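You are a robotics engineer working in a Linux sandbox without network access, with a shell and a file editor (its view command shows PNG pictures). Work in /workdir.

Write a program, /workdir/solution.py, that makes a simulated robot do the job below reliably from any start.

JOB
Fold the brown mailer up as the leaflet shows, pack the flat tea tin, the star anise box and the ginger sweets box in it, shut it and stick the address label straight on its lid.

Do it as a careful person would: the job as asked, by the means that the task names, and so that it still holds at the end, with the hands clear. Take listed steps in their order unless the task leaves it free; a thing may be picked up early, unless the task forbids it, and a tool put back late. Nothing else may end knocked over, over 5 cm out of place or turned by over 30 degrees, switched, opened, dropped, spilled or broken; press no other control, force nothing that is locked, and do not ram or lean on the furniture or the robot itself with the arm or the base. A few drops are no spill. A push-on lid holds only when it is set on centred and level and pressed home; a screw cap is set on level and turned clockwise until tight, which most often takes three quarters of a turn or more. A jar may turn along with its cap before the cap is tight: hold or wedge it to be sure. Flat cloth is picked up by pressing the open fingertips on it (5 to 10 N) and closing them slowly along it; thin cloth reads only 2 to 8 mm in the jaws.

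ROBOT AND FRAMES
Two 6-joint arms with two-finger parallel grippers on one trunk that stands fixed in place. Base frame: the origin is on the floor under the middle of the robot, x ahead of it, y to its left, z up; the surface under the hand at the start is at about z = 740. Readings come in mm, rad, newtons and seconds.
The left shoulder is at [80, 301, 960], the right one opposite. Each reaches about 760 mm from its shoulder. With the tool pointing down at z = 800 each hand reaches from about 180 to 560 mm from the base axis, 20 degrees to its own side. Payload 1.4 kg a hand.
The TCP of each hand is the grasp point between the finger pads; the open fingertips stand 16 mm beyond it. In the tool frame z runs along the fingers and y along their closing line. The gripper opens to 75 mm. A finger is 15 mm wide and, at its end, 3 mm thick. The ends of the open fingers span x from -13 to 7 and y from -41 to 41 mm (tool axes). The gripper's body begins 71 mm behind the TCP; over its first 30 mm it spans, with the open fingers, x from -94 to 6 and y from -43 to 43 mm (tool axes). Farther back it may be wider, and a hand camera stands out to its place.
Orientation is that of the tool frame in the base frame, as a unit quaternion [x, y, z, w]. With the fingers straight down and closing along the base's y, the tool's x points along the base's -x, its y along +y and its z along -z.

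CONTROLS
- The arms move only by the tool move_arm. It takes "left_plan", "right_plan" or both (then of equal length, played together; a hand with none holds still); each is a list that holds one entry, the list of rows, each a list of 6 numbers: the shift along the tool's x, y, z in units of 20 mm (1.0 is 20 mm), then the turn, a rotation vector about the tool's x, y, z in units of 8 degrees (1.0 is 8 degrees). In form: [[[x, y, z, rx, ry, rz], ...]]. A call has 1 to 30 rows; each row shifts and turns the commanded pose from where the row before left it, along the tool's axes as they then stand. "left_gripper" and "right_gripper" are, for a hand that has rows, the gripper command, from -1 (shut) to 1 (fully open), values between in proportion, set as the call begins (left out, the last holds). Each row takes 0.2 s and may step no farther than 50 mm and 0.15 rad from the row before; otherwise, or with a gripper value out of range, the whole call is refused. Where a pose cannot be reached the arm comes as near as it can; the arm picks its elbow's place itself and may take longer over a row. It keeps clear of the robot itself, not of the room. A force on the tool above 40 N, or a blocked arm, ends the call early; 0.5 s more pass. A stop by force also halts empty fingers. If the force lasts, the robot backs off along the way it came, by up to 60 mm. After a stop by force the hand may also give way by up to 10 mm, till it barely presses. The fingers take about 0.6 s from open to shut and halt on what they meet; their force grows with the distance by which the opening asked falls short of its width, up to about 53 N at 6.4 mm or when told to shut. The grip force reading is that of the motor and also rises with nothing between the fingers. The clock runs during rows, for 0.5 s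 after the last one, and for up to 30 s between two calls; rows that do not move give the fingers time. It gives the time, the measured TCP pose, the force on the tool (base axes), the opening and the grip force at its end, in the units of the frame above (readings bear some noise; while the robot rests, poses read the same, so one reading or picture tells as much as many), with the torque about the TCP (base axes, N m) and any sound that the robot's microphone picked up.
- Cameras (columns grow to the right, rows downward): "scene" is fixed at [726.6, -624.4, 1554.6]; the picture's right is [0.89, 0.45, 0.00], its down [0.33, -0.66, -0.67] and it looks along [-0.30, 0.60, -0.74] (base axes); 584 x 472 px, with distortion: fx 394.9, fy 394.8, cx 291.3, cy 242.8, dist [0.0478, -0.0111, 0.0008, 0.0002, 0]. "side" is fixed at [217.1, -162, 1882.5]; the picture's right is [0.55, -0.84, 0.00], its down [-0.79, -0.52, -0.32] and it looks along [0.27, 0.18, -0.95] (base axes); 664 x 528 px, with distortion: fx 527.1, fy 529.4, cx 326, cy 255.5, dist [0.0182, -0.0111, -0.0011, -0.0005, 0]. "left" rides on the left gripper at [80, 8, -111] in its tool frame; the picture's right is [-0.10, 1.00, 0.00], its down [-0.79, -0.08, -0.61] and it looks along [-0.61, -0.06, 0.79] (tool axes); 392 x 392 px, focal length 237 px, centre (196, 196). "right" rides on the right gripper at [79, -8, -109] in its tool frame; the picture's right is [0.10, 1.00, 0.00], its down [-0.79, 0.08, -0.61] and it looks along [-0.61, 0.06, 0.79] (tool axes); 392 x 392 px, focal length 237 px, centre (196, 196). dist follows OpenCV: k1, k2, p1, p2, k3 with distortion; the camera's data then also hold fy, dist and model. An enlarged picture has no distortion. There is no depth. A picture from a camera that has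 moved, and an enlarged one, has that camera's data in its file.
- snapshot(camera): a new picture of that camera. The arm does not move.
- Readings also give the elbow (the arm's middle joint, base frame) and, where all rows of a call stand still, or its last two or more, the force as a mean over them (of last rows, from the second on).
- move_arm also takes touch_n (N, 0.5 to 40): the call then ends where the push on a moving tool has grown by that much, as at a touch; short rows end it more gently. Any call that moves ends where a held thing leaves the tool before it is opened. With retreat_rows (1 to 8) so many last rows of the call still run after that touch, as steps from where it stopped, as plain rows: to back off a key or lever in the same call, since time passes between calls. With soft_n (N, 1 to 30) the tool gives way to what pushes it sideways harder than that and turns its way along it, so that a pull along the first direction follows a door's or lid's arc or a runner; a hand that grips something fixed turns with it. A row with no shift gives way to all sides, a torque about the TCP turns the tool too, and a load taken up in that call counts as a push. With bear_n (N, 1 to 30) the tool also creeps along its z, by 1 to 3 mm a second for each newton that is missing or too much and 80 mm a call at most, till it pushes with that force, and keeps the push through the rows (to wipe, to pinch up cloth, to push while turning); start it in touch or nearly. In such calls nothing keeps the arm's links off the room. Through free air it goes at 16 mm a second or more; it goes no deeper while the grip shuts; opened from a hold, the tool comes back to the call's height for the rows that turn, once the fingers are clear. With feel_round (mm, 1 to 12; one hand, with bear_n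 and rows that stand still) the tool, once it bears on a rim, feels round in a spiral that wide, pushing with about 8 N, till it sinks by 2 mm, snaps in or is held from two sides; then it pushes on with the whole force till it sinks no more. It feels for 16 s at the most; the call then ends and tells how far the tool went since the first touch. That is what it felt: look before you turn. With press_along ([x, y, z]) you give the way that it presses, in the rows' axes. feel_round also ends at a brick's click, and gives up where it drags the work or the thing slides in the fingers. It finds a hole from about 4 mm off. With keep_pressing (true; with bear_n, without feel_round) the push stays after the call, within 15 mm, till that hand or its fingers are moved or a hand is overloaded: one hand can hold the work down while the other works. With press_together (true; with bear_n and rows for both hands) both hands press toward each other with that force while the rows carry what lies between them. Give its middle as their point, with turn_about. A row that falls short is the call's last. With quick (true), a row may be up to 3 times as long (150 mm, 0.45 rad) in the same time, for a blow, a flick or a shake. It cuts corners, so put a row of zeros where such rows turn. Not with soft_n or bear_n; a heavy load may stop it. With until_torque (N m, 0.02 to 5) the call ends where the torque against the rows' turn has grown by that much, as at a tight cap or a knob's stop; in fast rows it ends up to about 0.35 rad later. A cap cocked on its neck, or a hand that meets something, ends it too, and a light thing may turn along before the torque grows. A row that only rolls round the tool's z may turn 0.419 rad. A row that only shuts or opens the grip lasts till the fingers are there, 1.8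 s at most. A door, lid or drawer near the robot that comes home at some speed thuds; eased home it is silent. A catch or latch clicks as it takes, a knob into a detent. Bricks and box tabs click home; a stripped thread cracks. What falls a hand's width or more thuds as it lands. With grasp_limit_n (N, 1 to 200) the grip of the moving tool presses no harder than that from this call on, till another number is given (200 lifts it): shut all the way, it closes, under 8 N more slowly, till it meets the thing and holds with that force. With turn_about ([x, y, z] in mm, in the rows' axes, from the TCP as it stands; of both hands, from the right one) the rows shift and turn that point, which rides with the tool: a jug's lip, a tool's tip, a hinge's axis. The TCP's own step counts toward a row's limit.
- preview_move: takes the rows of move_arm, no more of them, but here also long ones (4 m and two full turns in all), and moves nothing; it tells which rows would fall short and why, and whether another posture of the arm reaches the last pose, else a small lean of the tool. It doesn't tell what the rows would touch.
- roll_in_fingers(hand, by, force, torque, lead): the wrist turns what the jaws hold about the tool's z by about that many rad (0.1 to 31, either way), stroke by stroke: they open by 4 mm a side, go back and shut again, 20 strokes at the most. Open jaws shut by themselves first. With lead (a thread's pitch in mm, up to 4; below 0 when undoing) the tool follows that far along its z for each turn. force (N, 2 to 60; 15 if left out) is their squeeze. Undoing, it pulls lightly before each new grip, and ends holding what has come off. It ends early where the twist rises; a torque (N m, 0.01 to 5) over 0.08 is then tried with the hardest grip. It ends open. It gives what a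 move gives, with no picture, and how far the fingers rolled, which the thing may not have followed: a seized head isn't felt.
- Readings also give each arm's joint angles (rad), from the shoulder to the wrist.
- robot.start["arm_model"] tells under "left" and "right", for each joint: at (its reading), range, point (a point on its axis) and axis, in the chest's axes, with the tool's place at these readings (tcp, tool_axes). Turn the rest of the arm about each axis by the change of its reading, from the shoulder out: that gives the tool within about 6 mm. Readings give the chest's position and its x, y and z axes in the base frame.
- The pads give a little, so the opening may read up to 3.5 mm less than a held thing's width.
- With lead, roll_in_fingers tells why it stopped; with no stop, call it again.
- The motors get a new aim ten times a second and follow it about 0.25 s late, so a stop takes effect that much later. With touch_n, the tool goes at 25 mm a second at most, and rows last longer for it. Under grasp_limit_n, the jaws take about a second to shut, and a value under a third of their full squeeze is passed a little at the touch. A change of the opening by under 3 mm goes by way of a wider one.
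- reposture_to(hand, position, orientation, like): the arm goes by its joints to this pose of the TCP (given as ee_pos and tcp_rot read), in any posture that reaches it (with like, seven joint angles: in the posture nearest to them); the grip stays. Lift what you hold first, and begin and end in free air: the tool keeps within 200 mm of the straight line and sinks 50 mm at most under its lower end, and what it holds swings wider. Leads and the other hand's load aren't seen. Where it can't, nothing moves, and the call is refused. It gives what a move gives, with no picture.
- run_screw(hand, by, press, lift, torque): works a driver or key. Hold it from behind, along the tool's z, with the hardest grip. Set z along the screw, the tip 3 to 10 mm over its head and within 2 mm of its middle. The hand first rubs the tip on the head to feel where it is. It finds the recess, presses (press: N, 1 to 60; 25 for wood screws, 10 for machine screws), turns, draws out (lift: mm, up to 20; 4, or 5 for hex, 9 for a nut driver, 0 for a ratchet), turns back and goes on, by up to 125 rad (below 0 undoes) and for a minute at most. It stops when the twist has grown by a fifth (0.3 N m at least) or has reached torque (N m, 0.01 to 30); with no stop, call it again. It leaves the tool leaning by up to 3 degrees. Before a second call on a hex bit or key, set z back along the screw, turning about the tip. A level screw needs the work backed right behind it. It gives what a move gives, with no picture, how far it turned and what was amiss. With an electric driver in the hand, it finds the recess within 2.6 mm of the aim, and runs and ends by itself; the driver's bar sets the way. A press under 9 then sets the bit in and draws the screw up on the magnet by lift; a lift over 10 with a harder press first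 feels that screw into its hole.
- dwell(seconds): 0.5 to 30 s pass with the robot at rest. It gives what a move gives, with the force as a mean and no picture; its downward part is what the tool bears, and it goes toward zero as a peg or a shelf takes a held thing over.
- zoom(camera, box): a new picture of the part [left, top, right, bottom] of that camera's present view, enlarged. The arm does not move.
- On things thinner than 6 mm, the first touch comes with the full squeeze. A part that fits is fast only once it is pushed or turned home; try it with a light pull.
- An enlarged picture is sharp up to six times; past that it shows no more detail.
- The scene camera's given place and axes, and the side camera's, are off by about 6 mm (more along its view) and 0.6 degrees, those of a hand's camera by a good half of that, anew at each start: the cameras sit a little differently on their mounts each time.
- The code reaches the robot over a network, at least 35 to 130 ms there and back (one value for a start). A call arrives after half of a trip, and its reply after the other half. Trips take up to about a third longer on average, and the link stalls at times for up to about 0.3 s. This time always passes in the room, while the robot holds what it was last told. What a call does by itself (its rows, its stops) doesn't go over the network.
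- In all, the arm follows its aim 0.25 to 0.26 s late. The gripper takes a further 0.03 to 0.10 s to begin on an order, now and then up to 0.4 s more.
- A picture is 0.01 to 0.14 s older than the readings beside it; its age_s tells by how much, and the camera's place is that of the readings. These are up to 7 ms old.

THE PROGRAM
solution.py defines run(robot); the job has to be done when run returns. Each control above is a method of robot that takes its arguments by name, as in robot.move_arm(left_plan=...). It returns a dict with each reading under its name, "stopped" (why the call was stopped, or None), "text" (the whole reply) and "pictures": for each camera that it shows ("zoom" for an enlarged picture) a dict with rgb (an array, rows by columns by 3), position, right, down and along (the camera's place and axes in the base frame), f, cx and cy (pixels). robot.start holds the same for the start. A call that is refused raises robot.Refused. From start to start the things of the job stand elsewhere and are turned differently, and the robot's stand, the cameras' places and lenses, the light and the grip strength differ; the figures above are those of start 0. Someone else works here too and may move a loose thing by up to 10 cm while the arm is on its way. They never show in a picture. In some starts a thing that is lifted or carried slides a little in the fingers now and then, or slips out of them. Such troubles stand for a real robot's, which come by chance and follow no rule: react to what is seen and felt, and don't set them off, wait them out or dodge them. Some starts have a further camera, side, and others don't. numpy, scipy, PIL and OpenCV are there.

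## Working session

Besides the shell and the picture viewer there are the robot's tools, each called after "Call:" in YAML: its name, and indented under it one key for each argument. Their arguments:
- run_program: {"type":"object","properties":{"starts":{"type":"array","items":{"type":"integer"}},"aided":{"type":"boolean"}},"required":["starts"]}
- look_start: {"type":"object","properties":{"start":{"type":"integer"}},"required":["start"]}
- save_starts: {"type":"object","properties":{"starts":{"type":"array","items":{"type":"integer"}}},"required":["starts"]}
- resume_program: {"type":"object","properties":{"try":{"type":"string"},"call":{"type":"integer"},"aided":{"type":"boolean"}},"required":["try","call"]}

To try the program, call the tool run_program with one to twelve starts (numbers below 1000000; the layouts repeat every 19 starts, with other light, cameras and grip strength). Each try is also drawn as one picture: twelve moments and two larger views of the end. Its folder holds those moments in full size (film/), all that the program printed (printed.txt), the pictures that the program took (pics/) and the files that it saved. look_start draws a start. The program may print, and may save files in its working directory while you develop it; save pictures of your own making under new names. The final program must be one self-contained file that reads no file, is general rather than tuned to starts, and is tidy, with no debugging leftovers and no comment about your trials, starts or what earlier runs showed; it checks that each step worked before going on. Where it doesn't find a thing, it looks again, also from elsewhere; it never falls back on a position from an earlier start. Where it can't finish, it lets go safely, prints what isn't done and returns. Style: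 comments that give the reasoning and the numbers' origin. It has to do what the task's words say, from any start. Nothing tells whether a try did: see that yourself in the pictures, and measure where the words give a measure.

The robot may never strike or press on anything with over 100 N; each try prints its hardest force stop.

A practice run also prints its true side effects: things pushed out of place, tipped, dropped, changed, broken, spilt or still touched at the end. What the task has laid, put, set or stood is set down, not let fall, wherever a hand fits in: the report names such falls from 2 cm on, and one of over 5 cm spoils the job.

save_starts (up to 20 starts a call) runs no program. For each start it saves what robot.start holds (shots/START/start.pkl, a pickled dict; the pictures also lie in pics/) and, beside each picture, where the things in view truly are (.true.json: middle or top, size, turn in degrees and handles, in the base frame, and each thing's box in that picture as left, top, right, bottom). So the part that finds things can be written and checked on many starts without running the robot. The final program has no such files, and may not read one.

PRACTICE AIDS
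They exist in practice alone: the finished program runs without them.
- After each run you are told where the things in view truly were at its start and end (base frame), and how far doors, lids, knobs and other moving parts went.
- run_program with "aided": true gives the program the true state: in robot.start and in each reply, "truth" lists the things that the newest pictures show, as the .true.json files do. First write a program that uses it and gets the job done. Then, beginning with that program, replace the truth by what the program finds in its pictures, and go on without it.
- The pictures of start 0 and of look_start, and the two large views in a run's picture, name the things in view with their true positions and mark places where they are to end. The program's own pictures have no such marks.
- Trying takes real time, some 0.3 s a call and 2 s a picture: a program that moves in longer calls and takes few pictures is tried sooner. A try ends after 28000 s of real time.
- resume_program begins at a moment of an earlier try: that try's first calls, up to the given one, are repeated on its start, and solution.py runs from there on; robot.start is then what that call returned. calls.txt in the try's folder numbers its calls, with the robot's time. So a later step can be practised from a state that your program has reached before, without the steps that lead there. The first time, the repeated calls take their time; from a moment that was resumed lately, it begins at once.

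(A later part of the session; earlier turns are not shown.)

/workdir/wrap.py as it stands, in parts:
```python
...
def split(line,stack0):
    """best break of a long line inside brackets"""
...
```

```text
truly, parts that move: brown mailer left front ear turns from 90 (shut) to 0 (open) degrees: -0 at the start, -12 to 147.4 on the way, 89.5 at the end; brown mailer front wall turns from 90 (shut) to 0 (open) degrees: 0 at the start, 0 to 142.1 on the way, 89.1 at the end; brown mailer left outer wall turns from 90 (shut) to 0 (open) degrees: -0 at the start, -0.1 to 90.4 on the way, 89.7 at the end; brown mailer left wall top turns from 90 (shut) to 0 (open) degrees: 0 at the start, 0 to 99.4 on the way, 81.7 at the end; brown mailer left inner wall turns from 90 (shut) to 0 (open) degrees: 0 at the start, -0.1 to 105.6 on the way, 97.6 at the end; brown mailer right front ear turns from 90 (shut) to 0 (open) degrees: -0 at the start, -12 to 151 on the way, 89.5 at the end; brown mailer right inner wall turns from 90 (shut) to 0 (open) degrees: 0 at the start, 0 to 109.7 on the way, 97.1 at the end; brown mailer left back ear turns from 90 (shut) to 0 (open) degrees: 0 at the start, -34.5 to 147.1 on the way, 89.5 at the end

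start 141: the program ran to its end; ended at 1372 s after 579 calls; force stops 0; side effects: none; picture: runs/066_start141/film.png
truly, at the start (base frame, mm): brown mailer middle [456.0, -79.0, 741.0], turned -116.0 degrees; flat tea tin middle [448.0, 245.0, 748.0], turned -2.0 degrees; brown mailer inside top [459.0, -80.0, 743.0], turned -116.0 degrees; star anise box middle [548.0, 341.0, 748.0], turned 79.0 degrees; ginger sweets box middle [558.0, 229.0, 748.0], turned 142.0 degrees; address label middle [444.0, -363.0, 815.0], turned -108.0 degrees; brown mailer right front ear middle [322.0, -144.0, 741.0], turned to -0.0 degrees (shut 90.0, open 0.0); brown mailer right outer wall middle [400.0, -194.0, 741.0], turned to -0.0 degrees (shut 90.0, open 0.0); brown mailer right wall top middle [384.0, -228.0, 741.0], turned to 0.0 degrees (shut 90.0, open 0.0); brown mailer right inner wall middle [368.0, -262.0, 741.0], turned to 0.0 degrees (shut 90.0, open 0.0); brown mailer front wall middle [372.0, -38.0, 741.0], turned to 0.0 degrees (shut 90.0, open 0.0); brown mailer right back ear middle [489.0, -223.0, 741.0], turned to 0.0 degrees (shut 90.0, open 0.0); brown mailer back wall middle [540.0, -119.0, 741.0], turned to -0.0 degrees (shut 90.0, open 0.0); label feeder middle [481.0, -375.0, 777.0], turned -108.0 degrees; brown mailer right lid wing middle [577.0, -256.0, 741.0], turned to 0.0 degrees (shut 90.0, open 0.0); brown mailer left front ear middle [423.0, 66.0, 741.0], turned to -0.0 degrees (shut 90.0, open 0.0)
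truly, at the end (base frame, mm): brown mailer middle [403.0, 101.0, 741.0], turned -72.0 degrees; flat tea tin middle [412.0, 70.0, 751.0], turned 109.0 degrees; brown mailer inside top [407.0, 102.0, 743.0], turned -72.0 degrees; star anise box middle [392.0, 129.0, 751.0], turned 107.0 degrees; ginger sweets box middle [400.0, 99.0, 768.0], turned 110.0 degrees; address label middle [412.0, 80.0, 812.0], turned -71.0 degrees; brown mailer left wall top middle [375.0, 186.0, 811.0], turned to 80.9 degrees (shut 90.0, open 0.0); brown mailer left front ear middle [343.0, 176.0, 775.0], turned to 89.5 degrees (shut 90.0, open 0.0); brown mailer left lid wing middle [378.0, 177.0, 784.0], turned to 93.3 degrees (shut 90.0, open 0.0); brown mailer left outer wall middle [374.0, 189.0, 776.0], turned to 89.7 degrees (shut 90.0, open 0.0); brown mailer right wall top middle [431.0, 15.0, 811.0], turned to 81.7 degrees (shut 90.0, open 0.0); brown mailer left inner wall middle [376.0, 183.0, 778.0], turned to 98.4 degrees (shut 90.0, open 0.0); brown mailer left back ear middle [405.0, 196.0, 774.0], turned to 89.5 degrees (shut 90.0, open 0.0); brown mailer right front ear middle [400.0, 5.0, 775.0], turned to 89.5 degrees (shut 90.0, open 0.0); brown mailer right lid wing middle [429.0, 23.0, 784.0], turned to 91.1 degrees (shut 90.0, open 0.0); brown mailer tuck flap middle [349.0, 83.0, 779.0], turned to 90.3 degrees (shut 90.0, open 0.0)
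truly, parts that move: brown mailer right front ear turns from 90 (shut) to 0 (open) degrees: -0 at the start, -13.4 to 148.5 on the way, 89.5 at the end; brown mailer right outer wall turns from 90 (shut) to 0 (open) degrees: -0 at the start, -1 to 90.4 on the way, 89.7 at the end; brown mailer right wall top turns from 90 (shut) to 0 (open) degrees: 0 at the start, 0 to 98.7 on the way, 81.7 at the end; brown mailer right inner wall turns from 90 (shut) to 0 (open) degrees: 0 at the start, 0 to 100.2 on the way, 97.7 at the end; brown mailer front wall turns from 90 (shut) to 0 (open) degrees: 0 at the start, 0 to 142.8 on the way, 89.1 at the end; brown mailer right back ear turns from 90 (shut) to 0 (open) degrees: 0 at the start, -27.8 to 141 on the way, 89.5 at the end; brown mailer back wall turns from 90 (shut) to 0 (open) degrees: -0 at the start, -0.4 to 148.1 on the way, 91.1 at the end; brown mailer right lid wing turns from 90 (shut) to 0 (open) degrees: 0 at the start, -0.7 to 154.5 on the way, 91.1 at the end

start 142: the program ran to its end; ended at 1507 s after 618 calls; force stops 0; side effects: none; picture: runs/066_start142/film.png
truly, at the start (base frame, mm): brown mailer middle [420.0, -100.0, 741.0], turned -52.0 degrees; flat tea tin middle [385.0, 172.0, 748.0], turned -117.0 degrees; brown mailer inside top [423.0, -98.0, 743.0], turned -52.0 degrees; star anise box middle [449.0, 340.0, 748.0], turned 46.0 degrees; ginger sweets box middle [513.0, 212.0, 748.0], turned 125.0 degrees; address label middle [355.0, -408.0, 815.0], turned -52.0 degrees; brown mailer front wall middle [346.0, -158.0, 741.0], turned to 0.0 degrees (shut 90.0, open 0.0); brown mailer left front ear middle [275.0, -66.0, 741.0], turned to -0.0 degrees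 (shut 90.0, open 0.0); brown mailer left outer wall middle [341.0, 0.0, 741.0], turned to -0.0 degrees (shut 90.0, open 0.0); brown mailer left wall top middle [317.0, 30.0, 741.0], turned to -0.0 degrees (shut 90.0, open 0.0); brown mailer left inner wall middle [294.0, 59.0, 741.0], turned to 0.0 degrees (shut 90.0, open 0.0); brown mailer right front ear middle [419.0, -249.0, 741.0], turned to -0.0 degrees (shut 90.0, open 0.0); brown mailer back wall middle [493.0, -42.0, 741.0], turned to -0.0 degrees (shut 90.0, open 0.0); brown mailer left back ear middle [420.0, 48.0, 741.0], turned to 0.0 degrees (shut 90.0, open 0.0); brown mailer right outer wall middle [499.0, -201.0, 741.0], turned to -0.0 degrees (shut 90.0, open 0.0); brown mailer left lid wing middle [499.0, 99.0, 741.0], turned to 0.0 degrees (shut 90.0, open 0.0)
truly, at the end (base frame, mm): brown mailer middle [413.0, 106.0, 741.0], turned -71.0 degrees; flat tea tin middle [419.0, 76.0, 751.0], turned -71.0 degrees; brown mailer inside top [417.0, 107.0, 743.0], turned -71.0 degrees; star anise box middle [401.0, 136.0, 751.0], turned 108.0 degrees; ginger sweets box middle [409.0, 109.0, 768.0], turned 108.0 degrees; address label middle [415.0, 84.0, 811.0], turned -71.0 degrees; brown mailer left wall top middle [384.0, 191.0, 811.0], turned to 81.8 degrees (shut 90.0, open 0.0); brown mailer left front ear middle [353.0, 180.0, 775.0], turned to 89.5 degrees (shut 90.0, open 0.0); brown mailer left lid wing middle [387.0, 183.0, 784.0], turned to 90.7 degrees (shut 90.0, open 0.0); brown mailer left outer wall middle [383.0, 194.0, 776.0], turned to 89.7 degrees (shut 90.0, open 0.0); brown mailer left inner wall middle [385.0, 188.0, 777.0], turned to 97.5 degrees (shut 90.0, open 0.0);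 brown mailer right wall top middle [442.0, 20.0, 811.0], turned to 81.2 degrees (shut 90.0, open 0.0); brown mailer left back ear middle [414.0, 201.0, 774.0], turned to 89.5 degrees (shut 90.0, open 0.0); brown mailer right front ear middle [410.0, 10.0, 775.0], turned to 89.5 degrees (shut 90.0, open 0.0); brown mailer right lid wing middle [439.0, 29.0, 784.0], turned to 92.4 degrees (shut 90.0, open 0.0); brown mailer lid middle [413.0, 106.0, 810.0], turned to 89.8 degrees (shut 90.0, open 0.0)
truly, parts that move: brown mailer front wall turns from 90 (shut) to 0 (open) degrees: 0 at the start, 0 to 141.5 on the way, 89 at the end; brown mailer left front ear turns from 90 (shut) to 0 (open) degrees: -0 at the start, -10.6 to 147.5 on the way, 89.5 at the end; brown mailer left outer wall turns from 90 (shut) to 0 (open) degrees: -0 at the start, -0 to 90.4 on the way, 89.7 at the end; brown mailer left wall top turns from 90 (shut) to 0 (open) degrees: -0 at the start, -0.2 to 98.7 on the way, 81.8 at the end; brown mailer left inner wall turns from 90 (shut) to 0 (open) degrees: 0 at the start, 0 to 104.4 on the way, 97.5 at the end; brown mailer right front ear turns from 90 (shut) to 0 (open) degrees: -0 at the start, -10.6 to 146.6 on the way, 89.5 at the end; brown mailer back wall turns from 90 (shut) to 0 (open) degrees: -0 at the start, -0.5 to 144.5 on the way, 91.1 at the end; brown mailer left back ear turns from 90 (shut) to 0 (open) degrees: 0 at the start, -27.1 to 139 on the way, 89.5 at the end

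start 143: the program ran to its end; ended at 1454 s after 595 calls; force stops 0; side effects: none; picture: runs/066_start143/film.png
truly, at the start (base frame, mm): brown mailer middle [408.0, 74.0, 741.0], turned -109.0 degrees; flat tea tin middle [386.0, 384.0, 748.0], turned -34.0 degrees; brown mailer inside top [412.0, 73.0, 743.0], turned -109.0 degrees; star anise box middle [574.0, 406.0, 748.0], turned 133.0 degrees; ginger sweets box middle [701.0, 406.0, 748.0], turned -62.0 degrees; address label middle [501.0, -246.0, 815.0], turned -93.0 degrees; brown mailer left front ear middle [358.0, 214.0, 741.0], turned to -0.0 degrees (shut 90.0, open 0.0); brown mailer front wall middle [319.0, 104.0, 741.0], turned to 0.0 degrees (shut 90.0, open 0.0); brown mailer left outer wall middle [449.0, 195.0, 741.0], turned to -0.0 degrees (shut 90.0, open 0.0); brown mailer left wall top middle [461.0, 231.0, 741.0], turned to 0.0 degrees (shut 90.0, open 0.0); brown mailer left inner wall middle [473.0, 266.0, 741.0], turned to 0.0 degrees (shut 90.0, open 0.0); label feeder middle [539.0, -248.0, 777.0], turned -93.0 degrees; brown mailer right inner wall middle [343.0, -119.0, 741.0], turned to 0.0 degrees (shut 90.0, open 0.0); brown mailer left back ear middle [532.0, 154.0, 741.0], turned to 0.0 degrees (shut 90.0, open 0.0); brown mailer right front ear middle [283.0, -7.0, 741.0], turned to -0.0 degrees (shut 90.0, open 0.0); brown mailer right wall top middle [355.0, -83.0, 741.0], turned to 0.0 degrees (shut 90.0, open 0.0)
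truly, at the end (base frame, mm): brown mailer middle [391.0, 104.0, 741.0], turned -71.0 degrees; flat tea tin middle [399.0, 77.0, 751.0], turned -71.0 degrees; brown mailer inside top [394.0, 105.0, 743.0], turned -71.0 degrees; star anise box middle [381.0, 136.0, 751.0], turned 108.0 degrees; ginger sweets box middle [389.0, 108.0, 768.0], turned -70.0 degrees; address label middle [395.0, 85.0, 811.0], turned -69.0 degrees; brown mailer left wall top middle [361.0, 189.0, 811.0], turned to 81.6 degrees (shut 90.0, open 0.0); brown mailer left lid wing middle [364.0, 181.0, 784.0], turned to 91.1 degrees (shut 90.0, open 0.0); brown mailer left front ear middle [329.0, 178.0, 775.0], turned to 89.5 degrees (shut 90.0, open 0.0); brown mailer left outer wall middle [359.0, 192.0, 776.0], turned to 89.7 degrees (shut 90.0, open 0.0); brown mailer left inner wall middle [362.0, 186.0, 778.0], turned to 97.8 degrees (shut 90.0, open 0.0); brown mailer right wall top middle [421.0, 19.0, 811.0], turned to 82.2 degrees (shut 90.0, open 0.0); brown mailer left back ear middle [391.0, 200.0, 774.0], turned to 89.5 degrees (shut 90.0, open 0.0); brown mailer right front ear middle [390.0, 8.0, 775.0], turned to 89.5 degrees (shut 90.0, open 0.0); brown mailer lid middle [391.0, 104.0, 809.0], turned to 90.1 degrees (shut 90.0, open 0.0); brown mailer right lid wing middle [418.0, 28.0, 784.0], turned to 92.5 degrees (shut 90.0, open 0.0)
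truly, parts that move: brown mailer left front ear turns from 90 (shut) to 0 (open) degrees: -0 at the start, -11.9 to 145 on the way, 89.5 at the end; brown mailer front wall turns from 90 (shut) to 0 (open) degrees: 0 at the start, 0 to 142 on the way, 89.1 at the end; brown mailer left outer wall turns from 90 (shut) to 0 (open) degrees: -0 at the start, -0 to 90.4 on the way, 89.7 at the end; brown mailer left wall top turns from 90 (shut) to 0 (open) degrees: 0 at the start, 0 to 99.3 on the way, 81.6 at the end; brown mailer left inner wall turns from 90 (shut) to 0 (open) degrees: 0 at the start, -0.1 to 109.5 on the way, 97.8 at the end; brown mailer right inner wall turns from 90 (shut) to 0 (open) degrees: 0 at the start, 0 to 109.7 on the way, 97.1 at the end; brown mailer left back ear turns from 90 (shut) to 0 (open) degrees: 0 at the start, -32.2 to 145.1 on the way, 89.5 at the end; brown mailer right front ear turns from 90 (shut) to 0 (open) degrees: -0 at the start, -11.9 to 150.2 on the way, 89.5 at the end

start 145: the program ran to its end; ended at 1450 s after 609 calls; force stops 0; side effects: none; picture: runs/066_start145/film.png
truly, at the start (base frame, mm): brown mailer middle [344.0, 91.0, 741.0], turned -97.0 degrees; flat tea tin middle [301.0, 560.0, 748.0], turned -135.0 degrees; brown mailer inside top [348.0, 91.0, 743.0], turned -97.0 degrees; star anise box middle [436.0, 432.0, 748.0], turned 154.0 degrees; ginger sweets box middle [563.0, 283.0, 748.0], turned 60.0 degrees; address label middle [409.0, -267.0, 815.0], turned -65.0 degrees; brown mailer left inner wall middle [368.0, 293.0, 741.0], turned to 0.0 degrees (shut 90.0, open 0.0); brown mailer left wall top middle [364.0, 256.0, 741.0], turned to 0.0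 degrees (shut 90.0, open 0.0); brown mailer right front ear middle [239.0, -13.0, 741.0], turned to -0.0 degrees (shut 90.0, open 0.0); brown mailer left front ear middle [266.0, 218.0, 741.0], turned to -0.0 degrees (shut 90.0, open 0.0); brown mailer left outer wall middle [359.0, 219.0, 741.0], turned to -0.0 degrees (shut 90.0, open 0.0); brown mailer right outer wall middle [329.0, -36.0, 741.0], turned to -0.0 degrees (shut 90.0, open 0.0); brown mailer right wall top middle [325.0, -73.0, 741.0], turned to 0.0 degrees (shut 90.0, open 0.0); brown mailer front wall middle [252.0, 102.0, 741.0], turned to 0.0 degrees (shut 90.0, open 0.0); brown mailer right inner wall middle [320.0, -110.0, 741.0], turned to 0.0 degrees (shut 90.0, open 0.0); brown mailer right back ear middle [422.0, -35.0, 741.0], turned to 0.0 degrees (shut 90.0, open 0.0)
truly, at the end (base frame, mm): brown mailer middle [411.0, 107.0, 741.0], turned -71.0 degrees; flat tea tin middle [426.0, 79.0, 751.0], turned 112.0 degrees; brown mailer inside top [415.0, 109.0, 743.0], turned -71.0 degrees; star anise box middle [400.0, 138.0, 751.0], turned 110.0 degrees; ginger sweets box middle [410.0, 112.0, 768.0], turned 109.0 degrees; address label middle [420.0, 87.0, 812.0], turned -70.0 degrees; brown mailer left wall top middle [381.0, 192.0, 811.0], turned to 81.4 degrees (shut 90.0, open 0.0); brown mailer left lid wing middle [384.0, 184.0, 784.0], turned to 91.4 degrees (shut 90.0, open 0.0); brown mailer left front ear middle [350.0, 181.0, 775.0], turned to 89.5 degrees (shut 90.0, open 0.0); brown mailer left outer wall middle [380.0, 196.0, 776.0], turned to 89.7 degrees (shut 90.0, open 0.0); brown mailer left inner wall middle [382.0, 189.0, 778.0], turned to 98.0 degrees (shut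 90.0, open 0.0); brown mailer right wall top middle [441.0, 22.0, 811.0], turned to 81.8 degrees (shut 90.0, open 0.0); brown mailer left back ear middle [411.0, 203.0, 774.0], turned to 89.5 degrees (shut 90.0, open 0.0); brown mailer right front ear middle [410.0, 11.0, 775.0], turned to 89.5 degrees (shut 90.0, open 0.0); brown mailer lid middle [411.0, 107.0, 810.0], turned to 89.5 degrees (shut 90.0, open 0.0); brown mailer right lid wing middle [438.0, 31.0, 784.0], turned to 92.6 degrees (shut 90.0, open 0.0)
truly, parts that move: brown mailer left inner wall turns from 90 (shut) to 0 (open) degrees: 0 at the start, -0.1 to 112.6 on the way, 98 at the end; brown mailer left wall top turns from 90 (shut) to 0 (open) degrees: 0 at the start, 0 to 98.9 on the way, 81.4 at the end; brown mailer right front ear turns from 90 (shut) to 0 (open) degrees: -0 at the start, -11.5 to 151 on the way, 89.5 at the end; brown mailer left front ear turns from 90 (shut) to 0 (open) degrees: -0 at the start, -11.5 to 148 on the way, 89.5 at the end; brown mailer left outer wall turns from 90 (shut) to 0 (open) degrees: -0 at the start, -0.1 to 90.4 on the way, 89.7 at the end; brown mailer right outer wall turns from 90 (shut) to 0 (open) degrees: -0 at the start, -0.1 to 90.4 on the way, 89.7 at the end; brown mailer right wall top turns from 90 (shut) to 0 (open) degrees: 0 at the start, 0 to 98 on the way, 81.8 at the end; brown mailer front wall turns from 90 (shut) to 0 (open) degrees: 0 at the start, 0 to 141.9 on the way, 89.1 at the end

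start 146: the program ran to its end; ended at 1403 s after 562 calls; force stops 0; side effects: none; picture: runs/066_start146/film.png
truly, at the start (base frame, mm): brown mailer middle [415.0, 121.0, 741.0], turned -56.0 degrees; flat tea tin middle [324.0, 440.0, 748.0], turned 125.0 degrees; brown mailer inside top [419.0, 123.0, 743.0], turned -56.0 degrees; star anise box middle [439.0, 518.0, 748.0], turned 131.0 degrees; ginger sweets box middle [440.0, 415.0, 748.0], turned 176.0 degrees; address label middle [313.0, -247.0, 815.0], turned -99.0 degrees; label feeder middle [351.0, -253.0, 777.0], turned -99.0 degrees; brown mailer left inner wall middle [303.0, 290.0, 741.0], turned to 0.0 degrees (shut 90.0, open 0.0); brown mailer left wall top middle [323.0, 259.0, 741.0], turned to 0.0 degrees (shut 90.0, open 0.0); brown mailer left outer wall middle [344.0, 227.0, 741.0], turned to -0.0 degrees (shut 90.0, open 0.0); brown mailer left front ear middle [274.0, 166.0, 741.0], turned to -0.0 degrees (shut 90.0, open 0.0); brown mailer left back ear middle [427.0, 269.0, 741.0], turned to 0.0 degrees (shut 90.0, open 0.0); brown mailer front wall middle [338.0, 69.0, 741.0], turned to 0.0 degrees (shut 90.0, open 0.0); brown mailer left lid wing middle [510.0, 313.0, 741.0], turned to 0.0 degrees (shut 90.0, open 0.0); brown mailer back wall middle [493.0, 173.0, 741.0], turned to -0.0 degrees (shut 90.0, open 0.0); mailer leaflet middle [680.0, -327.0, 873.0], turned -109.0 degrees
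truly, at the end (base frame, mm): brown mailer middle [397.0, 106.0, 741.0], turned -70.0 degrees; flat tea tin middle [404.0, 76.0, 751.0], turned 110.0 degrees; brown mailer inside top [401.0, 107.0, 743.0], turned -70.0 degrees; star anise box middle [382.0, 135.0, 751.0], turned 110.0 degrees; ginger sweets box middle [395.0, 110.0, 768.0], turned 110.0 degrees; address label middle [409.0, 85.0, 812.0], turned -69.0 degrees; brown mailer left wall top middle [366.0, 190.0, 811.0], turned to 83.3 degrees (shut 90.0, open 0.0); brown mailer left lid wing middle [369.0, 183.0, 785.0], turned to 90.2 degrees (shut 90.0, open 0.0); brown mailer left front ear middle [335.0, 179.0, 776.0], turned to 89.5 degrees (shut 90.0, open 0.0); brown mailer left outer wall middle [365.0, 193.0, 776.0], turned to 89.6 degrees (shut 90.0, open 0.0); brown mailer left inner wall middle [368.0, 187.0, 777.0], turned to 96.1 degrees (shut 90.0, open 0.0); brown mailer right wall top middle [428.0, 21.0, 811.0], turned to 81.7 degrees (shut 90.0, open 0.0); brown mailer left back ear middle [396.0, 201.0, 774.0], turned to 89.5 degrees (shut 90.0, open 0.0); brown mailer right front ear middle [396.0, 9.0, 776.0], turned to 89.5 degrees (shut 90.0, open 0.0); brown mailer right lid wing middle [425.0, 30.0, 785.0], turned to 92.6 degrees (shut 90.0, open 0.0); brown mailer tuck flap middle [344.0, 86.0, 779.0], turned to 90.6 degrees (shut 90.0, open 0.0)
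truly, parts that move: brown mailer left inner wall turns from 90 (shut) to 0 (open) degrees: 0 at the start, -0.1 to 99.4 on the way, 96.1 at the end; brown mailer left wall top turns from 90 (shut) to 0 (open) degrees: 0 at the start, 0 to 99.4 on the way, 83.3 at the end; brown mailer left outer wall turns from 90 (shut) to 0 (open) degrees: -0 at the start, -0 to 90.4 on the way, 89.6 at the end; brown mailer left front ear turns from 90 (shut) to 0 (open) degrees: -0 at the start, -13.4 to 148.9 on the way, 89.5 at the end; brown mailer left back ear turns from 90 (shut) to 0 (open) degrees: 0 at the start, -28.5 to 148.6 on the way, 89.5 at the end; brown mailer front wall turns from 90 (shut) to 0 (open) degrees: 0 at the start, 0 to 142.8 on the way, 88 at the end; brown mailer left lid wing turns from 90 (shut) to 0 (open) degrees: 0 at the start, -20.6 to 152.3 on the way, 90.2 at the end; brown mailer back wall turns from 90 (shut) to 0 (open) degrees: -0 at the start, -0.4 to 148.4 on the way, 91.1 at the end

start 147: the program ran to its end; ended at 1495 s after 616 calls; force stops 0; side effects: none; picture: runs/066_start147/film.png
truly, at the start (base frame, mm): brown mailer middle [430.0, -9.0, 741.0], turned -54.0 degrees; flat tea tin middle [415.0, 314.0, 748.0], turned 75.0 degrees; brown mailer inside top [434.0, -7.0, 743.0], turned -54.0 degrees; star anise box middle [641.0, 396.0, 748.0], turned 110.0 degrees; ginger sweets box middle [612.0, 282.0, 748.0], turned -71.0 degrees; address label middle [378.0, -316.0, 815.0], turned -55.0 degrees; label feeder middle [410.0, -294.0, 777.0], turned -55.0 degrees; brown mailer right front ear middle [424.0, -157.0, 741.0], turned to -0.0 degrees (shut 90.0, open 0.0); brown mailer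 right inner wall middle [549.0, -173.0, 741.0], turned to 0.0 degrees (shut 90.0, open 0.0); brown mailer front wall middle [355.0, -63.0, 741.0], turned to 0.0 degrees (shut 90.0, open 0.0); brown mailer right wall top middle [528.0, -143.0, 741.0], turned to 0.0 degrees (shut 90.0, open 0.0); brown mailer right outer wall middle [505.0, -113.0, 741.0], turned to -0.0 degrees (shut 90.0, open 0.0); brown mailer left inner wall middle [311.0, 156.0, 741.0], turned to -0.0 degrees (shut 90.0, open 0.0)
truly, at the end (base frame, mm): brown mailer middle [396.0, 110.0, 741.0], turned -71.0 degrees; flat tea tin middle [405.0, 81.0, 751.0], turned 110.0 degrees; brown mailer inside top [400.0, 112.0, 743.0], turned -71.0 degrees; star anise box middle [385.0, 140.0, 751.0], turned 109.0 degrees; ginger sweets box middle [392.0, 113.0, 768.0], turned -71.0 degrees; address label middle [403.0, 91.0, 810.0], turned -70.0 degrees; brown mailer left wall top middle [366.0, 195.0, 811.0], turned to 81.3 degrees (shut 90.0, open 0.0); brown mailer left front ear middle [334.0, 184.0, 776.0], turned to 89.5 degrees (shut 90.0, open 0.0); brown mailer left lid wing middle [370.0, 188.0, 782.0], turned to 89.5 degrees (shut 90.0, open 0.0); brown mailer left outer wall middle [365.0, 199.0, 776.0], turned to 89.7 degrees (shut 90.0, open 0.0); brown mailer left inner wall middle [367.0, 192.0, 778.0], turned to 98.0 degrees (shut 90.0, open 0.0); brown mailer right wall top middle [425.0, 25.0, 811.0], turned to 80.9 degrees (shut 90.0, open 0.0); brown mailer left back ear middle [396.0, 206.0, 774.0], turned to 89.5 degrees (shut 90.0, open 0.0); brown mailer right front ear middle [393.0, 14.0, 776.0], turned to 89.5 degrees (shut 90.0, open 0.0); brown mailer lid middle [396.0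, 110.0, 808.0], turned to 91.2 degrees (shut 90.0, open 0.0); brown mailer right lid wing middle [424.0, 34.0, 782.0], turned to 91.4 degrees (shut 90.0, open 0.0)
truly, parts that move: brown mailer right front ear turns from 90 (shut) to 0 (open) degrees: -0 at the start, -11.9 to 152.6 on the way, 89.5 at the end; brown mailer right inner wall turns from 90 (shut) to 0 (open) degrees: 0 at the start, 0 to 111.9 on the way, 98.4 at the end; brown mailer front wall turns from 90 (shut) to 0 (open) degrees: 0 at the start, 0 to 142.1 on the way, 88 at the end; brown mailer right wall top turns from 90 (shut) to 0 (open) degrees: 0 at the start, 0 to 98.3 on the way, 80.9 at the end; brown mailer right outer wall turns from 90 (shut) to 0 (open) degrees: -0 at the start, -0.5 to 90.4 on the way, 89.7 at the end; brown mailer left inner wall turns from 90 (shut) to 0 (open) degrees: -0 at the start, -0 to 110.1 on the way, 98 at the end; brown mailer left front ear turns from 90 (shut) to 0 (open) degrees: -0 at the start, -11.9 to 153.4 on the way, 89.5 at the end; brown mailer left outer wall turns from 90 (shut) to 0 (open) degrees: -0 at the start, -0.1 to 90.4 on the way, 89.7 at the end

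start 148: the program ran to its end; ended at 1510 s after 630 calls; force stops 0; side effects: none; picture: runs/066_start148/film.png
truly, at the start (base frame, mm): brown mailer middle [434.0, 121.0, 741.0], turned -132.0 degrees; flat tea tin middle [455.0, 430.0, 748.0], turned 75.0 degrees; brown mailer inside top [437.0, 118.0, 743.0], turned -132.0 degrees; star anise box middle [658.0, 333.0, 748.0], turned 83.0 degrees; ginger sweets box middle [711.0, 171.0, 748.0], turned -53.0 degrees; address label middle [513.0, -286.0, 815.0], turned -93.0 degrees; brown mailer right inner wall middle [298.0, -30.0, 741.0], turned to 0.0 degrees (shut 90.0, open 0.0); brown mailer right wall top middle [323.0, -3.0, 741.0], turned to -0.0 degrees (shut 90.0, open 0.0); brown mailer right outer wall middle [348.0, 26.0, 741.0], turned to -0.0 degrees (shut 90.0, open 0.0); brown mailer right front ear middle [287.0, 96.0, 741.0], turned to -0.0 degrees (shut 90.0, open 0.0); brown mailer left front ear middle [443.0, 269.0, 741.0], turned to -0.0 degrees (shut 90.0, open 0.0); brown mailer right back ear middle [425.0, -27.0, 741.0], turned to 0.0 degrees (shut 90.0, open 0.0); brown mailer front wall middle [364.0, 183.0, 741.0], turned to 0.0 degrees (shut 90.0, open 0.0); brown mailer left outer wall middle [519.0, 216.0, 741.0], turned to -0.0 degrees (shut 90.0, open 0.0); brown mailer left wall top middle [544.0, 245.0, 741.0], turned to 0.0 degrees (shut 90.0, open 0.0); brown mailer left inner wall middle [569.0, 272.0, 741.0], turned to 0.0 degrees (shut 90.0, open 0.0)
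truly, at the end (base frame, mm): brown mailer middle [399.0, 105.0, 741.0], turned -70.0 degrees; flat tea tin middle [409.0, 74.0, 751.0], turned 110.0 degrees; brown mailer inside top [402.0, 106.0, 743.0], turned -70.0 degrees; star anise box middle [388.0, 135.0, 751.0], turned 110.0 degrees; ginger sweets box middle [397.0, 110.0, 768.0], turned -70.0 degrees; address label middle [402.0, 84.0, 811.0], turned -69.0 degrees; brown mailer left wall top middle [368.0, 190.0, 811.0], turned to 81.1 degrees (shut 90.0, open 0.0); brown mailer left front ear middle [336.0, 178.0, 776.0], turned to 89.5 degrees (shut 90.0, open 0.0); brown mailer left lid wing middle [371.0, 182.0, 784.0], turned to 90.5 degrees (shut 90.0, open 0.0); brown mailer left outer wall middle [367.0, 193.0, 776.0], turned to 89.7 degrees (shut 90.0, open 0.0); brown mailer left inner wall middle [369.0, 186.0, 778.0], turned to 98.3 degrees (shut 90.0, open 0.0); brown mailer right wall top middle [429.0, 20.0, 811.0], turned to 81.7 degrees (shut 90.0, open 0.0); brown mailer left back ear middle [398.0, 201.0, 774.0], turned to 89.5 degrees (shut 90.0, open 0.0); brown mailer right front ear middle [397.0, 9.0, 776.0], turned to 89.5 degrees (shut 90.0, open 0.0); brown mailer right lid wing middle [427.0, 29.0, 784.0], turned to 92.9 degrees (shut 90.0, open 0.0); brown mailer lid middle [399.0, 105.0, 809.0], turned to 89.9 degrees (shut 90.0, open 0.0)
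truly, parts that move: brown mailer right inner wall turns from 90 (shut) to 0 (open) degrees: 0 at the start, 0 to 103.1 on the way, 97.7 at the end; brown mailer right wall top turns from 90 (shut) to 0 (open) degrees: -0 at the start, -0 to 98.4 on the way, 81.7 at the end; brown mailer right outer wall turns from 90 (shut) to 0 (open) degrees: -0 at the start, -0.1 to 90.4 on the way, 89.7 at the end; brown mailer right front ear turns from 90 (shut) to 0 (open) degrees: -0 at the start, -10 to 148.7 on the way, 89.5 at the end; brown mailer left front ear turns from 90 (shut) to 0 (open) degrees: -0 at the start, -10 to 145 on the way, 89.5 at the end; brown mailer right back ear turns from 90 (shut) to 0 (open) degrees: 0 at the start, -24.8 to 135 on the way, 89.5 at the end; brown mailer front wall turns from 90 (shut) to 0 (open) degrees: 0 at the start, 0 to 141.2 on the way, 87.1 at the end; brown mailer left outer wall turns from 90 (shut) to 0 (open) degrees: -0 at the start, -0 to 90.4 on the way, 89.7 at the end

start 149: the program ran to its end; ended at 1458 s after 607 calls; force stops 1, the hardest at 41 N; side effects: none; picture: runs/066_start149/film.png
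truly, at the start (base frame, mm): brown mailer middle [362.0, -35.0, 741.0], turned -116.0 degrees; flat tea tin middle [620.0, 283.0, 748.0], turned 18.0 degrees; brown mailer inside top [366.0, -36.0, 743.0], turned -116.0 degrees; star anise box middle [306.0, 283.0, 748.0], turned 158.0 degrees; ginger sweets box middle [665.0, 58.0, 748.0], turned -6.0 degrees; address label middle [295.0, -424.0, 815.0], turned -66.0 degrees; brown mailer left front ear middle [330.0, 110.0, 741.0], turned to -0.0 degrees (shut 90.0, open 0.0); brown mailer right outer wall middle [307.0, -150.0, 741.0], turned to -0.0 degrees (shut 90.0, open 0.0); brown mailer right wall top middle [290.0, -184.0, 741.0], turned to 0.0 degrees (shut 90.0, open 0.0); brown mailer left outer wall middle [418.0, 81.0, 741.0], turned to -0.0 degrees (shut 90.0, open 0.0); brown mailer front wall middle [278.0, 6.0, 741.0], turned to 0.0 degrees (shut 90.0, open 0.0); brown mailer left wall top middle [434.0, 115.0, 741.0], turned to 0.0 degrees (shut 90.0, open 0.0); brown mailer right inner wall middle [274.0, -217.0, 741.0], turned to 0.0 degrees (shut 90.0, open 0.0); brown mailer right front ear middle [229.0, -99.0, 741.0], turned to -0.0 degrees (shut 90.0, open 0.0); brown mailer left inner wall middle [450.0, 148.0, 741.0], turned to 0.0 degrees (shut 90.0, open 0.0); brown mailer right back ear middle [395.0, -179.0, 741.0], turned to 0.0 degrees (shut 90.0, open 0.0)
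truly, at the end (base frame, mm): brown mailer middle [397.0, 116.0, 741.0], turned -69.0 degrees; flat tea tin middle [405.0, 86.0, 751.0], turned 111.0 degrees; brown mailer inside top [401.0, 118.0, 743.0], turned -69.0 degrees; star anise box middle [383.0, 145.0, 751.0], turned 112.0 degrees; ginger sweets box middle [395.0, 119.0, 768.0], turned -69.0 degrees; address label middle [402.0, 97.0, 812.0], turned -68.0 degrees; brown mailer left wall top middle [365.0, 201.0, 811.0], turned to 81.1 degrees (shut 90.0, open 0.0); brown mailer left lid wing middle [368.0, 192.0, 785.0], turned to 92.2 degrees (shut 90.0, open 0.0); brown mailer left front ear middle [334.0, 189.0, 775.0], turned to 89.5 degrees (shut 90.0, open 0.0); brown mailer left outer wall middle [364.0, 204.0, 776.0], turned to 89.7 degrees (shut 90.0, open 0.0); brown mailer left inner wall middle [366.0, 197.0, 778.0], turned to 98.2 degrees (shut 90.0, open 0.0); brown mailer left back ear middle [395.0, 212.0, 774.0], turned to 89.5 degrees (shut 90.0, open 0.0); brown mailer right wall top middle [430.0, 32.0, 811.0], turned to 81.8 degrees (shut 90.0, open 0.0); brown mailer lid middle [398.0, 117.0, 811.0], turned to 88.8 degrees (shut 90.0, open 0.0); brown mailer right front ear middle [399.0, 20.0, 775.0], turned to 89.5 degrees (shut 90.0, open 0.0); brown mailer right lid wing middle [427.0, 41.0, 785.0], turned to 92.2 degrees (shut 90.0, open 0.0)
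truly, parts that move: brown mailer left front ear turns from 90 (shut) to 0 (open) degrees: -0 at the start, -13.1 to 150.3 on the way, 89.5 at the end; brown mailer right outer wall turns from 90 (shut) to 0 (open) degrees: -0 at the start, -0.8 to 90.4 on the way, 89.7 at the end; brown mailer right wall top turns from 90 (shut) to 0 (open) degrees: 0 at the start, 0 to 97.9 on the way, 81.8 at the end; brown mailer left outer wall turns from 90 (shut) to 0 (open) degrees: -0 at the start, -0 to 90.4 on the way, 89.7 at the end; brown mailer front wall turns from 90 (shut) to 0 (open) degrees: 0 at the start, 0 to 142.6 on the way, 89.1 at the end; brown mailer left wall top turns from 90 (shut) to 0 (open) degrees: 0 at the start, 0 to 98.9 on the way, 81.1 at the end; brown mailer right inner wall turns from 90 (shut) to 0 (open) degrees: 0 at the start, 0 to 99.6 on the way, 97.5 at the end; brown mailer right front ear turns from 90 (shut) to 0 (open) degrees: -0 at the start, -13.1 to 149.9 on the way, 89.5 at the end

start 150: the program ran to its end; ended at 1515 s after 617 calls; force stops 0; side effects: none; picture: runs/066_start150/film.png
truly, at the start (base frame, mm): brown mailer middle [348.0, 15.0, 741.0], turned -107.0 degrees; flat tea tin middle [253.0, 345.0, 748.0], turned 9.0 degrees; brown mailer inside top [352.0, 14.0, 743.0], turned -107.0 degrees; star anise box middle [552.0, 203.0, 748.0], turned 147.0 degrees; ginger sweets box middle [369.0, 388.0, 748.0], turned 150.0 degrees; address label middle [456.0, -252.0, 815.0], turned -115.0 degrees; brown mailer front wall middle [259.0, 42.0, 741.0], turned to 0.0 degrees (shut 90.0, open 0.0); brown mailer right front ear middle [226.0, -70.0, 741.0], turned to -0.0 degrees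 (shut 90.0, open 0.0); brown mailer left front ear middle [294.0, 153.0, 741.0], turned to -0.0 degrees (shut 90.0, open 0.0); brown mailer left inner wall middle [407.0, 209.0, 741.0], turned to 0.0 degrees (shut 90.0, open 0.0); brown mailer right outer wall middle [311.0, -108.0, 741.0], turned to -0.0 degrees (shut 90.0, open 0.0); brown mailer left wall top middle [396.0, 174.0, 741.0], turned to 0.0 degrees (shut 90.0, open 0.0); brown mailer left outer wall middle [385.0, 137.0, 741.0], turned to -0.0 degrees (shut 90.0, open 0.0); brown mailer right wall top middle [300.0, -144.0, 741.0], turned to 0.0 degrees (shut 90.0, open 0.0); brown mailer right inner wall middle [289.0, -179.0, 741.0], turned to 0.0 degrees (shut 90.0, open 0.0); brown mailer right back ear middle [402.0, -123.0, 741.0], turned to 0.0 degrees (shut 90.0, open 0.0)
truly, at the end (base frame, mm): brown mailer middle [396.0, 103.0, 741.0], turned -70.0 degrees; flat tea tin middle [406.0, 76.0, 751.0], turned 109.0 degrees; star anise box middle [383.0, 134.0, 751.0], turned 110.0 degrees; ginger sweets box middle [394.0, 109.0, 768.0], turned 109.0 degrees; address label middle [407.0, 82.0, 810.0], turned -69.0 degrees; brown mailer left wall top middle [366.0, 188.0, 811.0], turned to 81.5 degrees (shut 90.0, open 0.0); brown mailer left outer wall middle [365.0, 191.0, 776.0], turned to 89.7 degrees (shut 90.0, open 0.0); brown mailer left lid wing middle [370.0, 179.0, 783.0], turned to 93.8 degrees (shut 90.0, open 0.0); brown mailer left inner wall middle [367.0, 184.0, 778.0], turned to 97.8 degrees (shut 90.0, open 0.0); brown mailer right wall top middle [427.0, 18.0, 811.0], turned to 83.0 degrees (shut 90.0, open 0.0); brown mailer left back ear middle [396.0, 198.0, 774.0],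 turned to 89.5 degrees (shut 90.0, open 0.0); brown mailer right front ear middle [396.0, 7.0, 775.0], turned to 89.5 degrees (shut 90.0, open 0.0); brown mailer lid middle [396.0, 103.0, 808.0], turned to 91.2 degrees (shut 90.0, open 0.0); brown mailer right lid wing middle [425.0, 26.0, 782.0], turned to 89.2 degrees (shut 90.0, open 0.0); brown mailer front wall middle [340.0, 83.0, 776.0], turned to 89.1 degrees (shut 90.0, open 0.0); brown mailer tuck flap middle [343.0, 84.0, 775.0], turned to 88.5 degrees (shut 90.0, open 0.0)
truly, parts that move: brown mailer front wall turns from 90 (shut) to 0 (open) degrees: 0 at the start, 0 to 143.1 on the way, 89.1 at the end; brown mailer right front ear turns from 90 (shut) to 0 (open) degrees: -0 at the start, -14.1 to 152 on the way, 89.5 at the end; brown mailer left front ear turns from 90 (shut) to 0 (open) degrees: -0 at the start, -14.1 to 145.7 on the way, 89.5 at the end; brown mailer left inner wall turns from 90 (shut) to 0 (open) degrees: 0 at the start, -0.1 to 110.9 on the way, 97.8 at the end; brown mailer right outer wall turns from 90 (shut) to 0 (open) degrees: -0 at the start, -0.3 to 90.4 on the way, 89.6 at the end; brown mailer left wall top turns from 90 (shut) to 0 (open) degrees: 0 at the start, 0 to 98.5 on the way, 81.5 at the end; brown mailer left outer wall turns from 90 (shut) to 0 (open) degrees: -0 at the start, -0 to 90.4 on the way, 89.7 at the end; brown mailer right wall top turns from 90 (shut) to 0 (open) degrees: 0 at the start, 0 to 98.8 on the way, 83 at the end
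```

```bash
cd /workdir; for d in runs/066_start*; do echo "$d: $(wc -c < $d/printed.txt) bytes printed: $(head -c 300 $d/printed.txt)"; done; ls runs/066_start138 runs/066_start138/film; grep -n -i "stop\|force" runs/066_start138/calls.txt | head -5; grep -n -i "stop\|force" runs/066_start149/calls.txt | head -5; head -5 runs/066_start138/calls.txt | cut -c1-300
```

```text
runs/066_start138: 0 bytes printed: 
runs/066_start139: 0 bytes printed: 
runs/066_start140: 0 bytes printed: 
runs/066_start141: 0 bytes printed: 
runs/066_start142: 0 bytes printed: 
runs/066_start143: 0 bytes printed: 
runs/066_start145: 0 bytes printed: 
runs/066_start146: 0 bytes printed: 
runs/066_start147: 0 bytes printed: 
runs/066_start148: 0 bytes printed: 
runs/066_start149: 0 bytes printed: 
runs/066_start150: 0 bytes printed: 
runs/066_start138:
calls.txt
film
film.png
pics
printed.txt
solution.py

runs/066_start138/film:
00_0s.png
01_30s.png
02_80s.png
03_136s.png
04_200s.png
05_331s.png
06_469s.png
07_728s.png
08_862s.png
09_1008s.png
10_1240s.png
11_1425s.png
1 3.5 s move_arm
2 4.2 s reposture_to
3 7.2 s move_arm
4 8.0 s reposture_to
5 8.1 s snapshot
```

View /workdir/runs/066_start138/film.png

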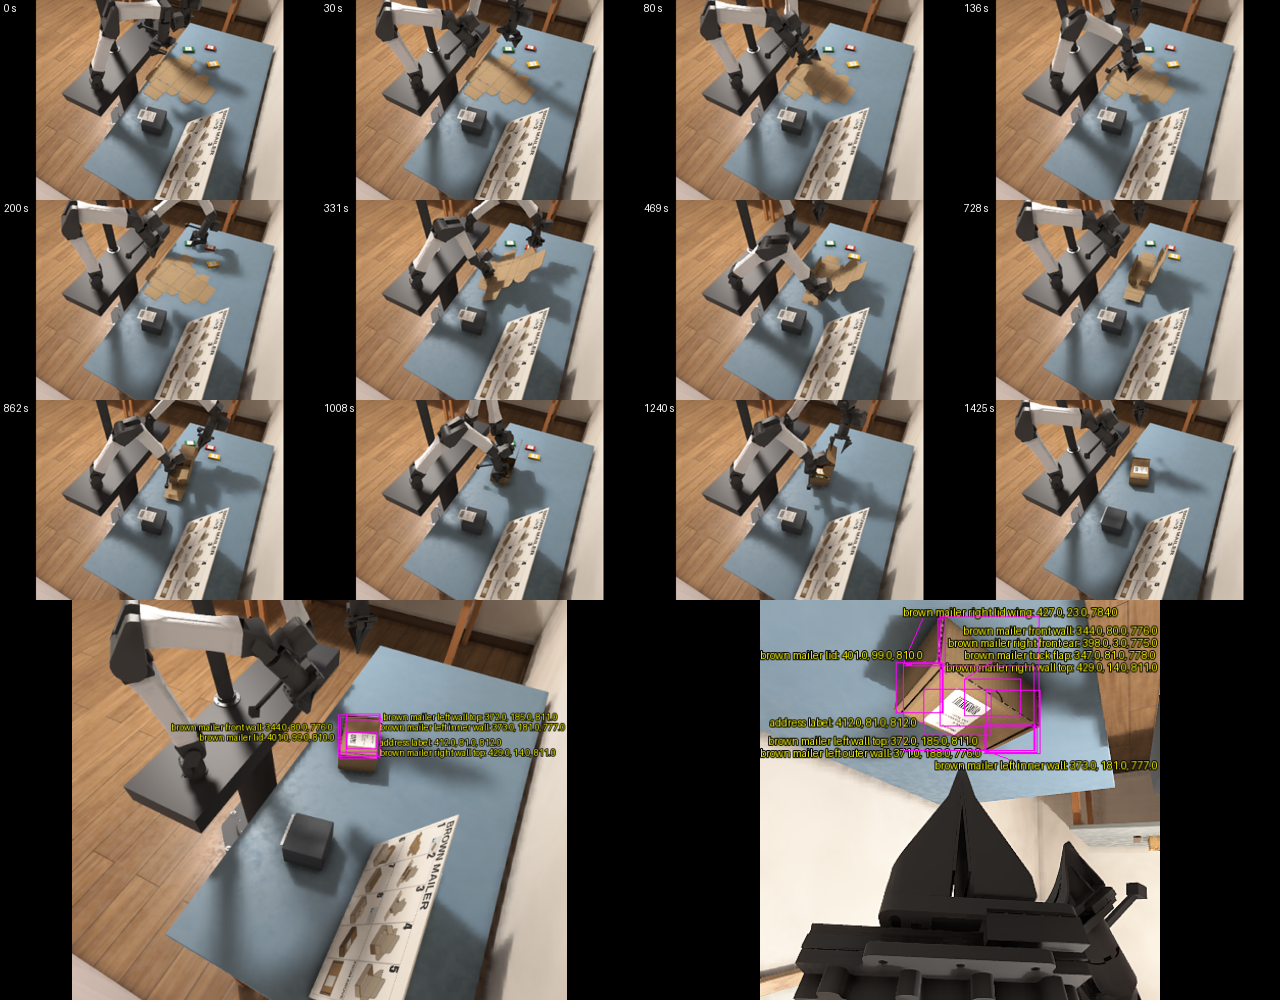

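```bash
cd /workdir && ls runs/066_start138/pics | tail -8; python3 - <<'E'
import glob
from PIL import Image, ImageDraw
ds=sorted(glob.glob('runs/066_start*'))
W=392
M=Image.new('RGB',(4*W,3*W))
for i,d in enumerate(ds):
    p=sorted(glob.glob(d+'/pics/*.png'))[-1]
    im=Image.open(p).convert('RGB').resize((W,W))
    ImageDraw.Draw(im).text((4,4),d[-3:]+' '+p.split('/')[-1],fill=(255,255,0))
    M.paste(im,(i%4*W,i//4*W))
M.save('v/end066.png')
E
```

```text
641_right.json
641_right.png
642_zoom.json
642_zoom.png
643_zoom.json
643_zoom.png
645_left.json
645_left.png
```

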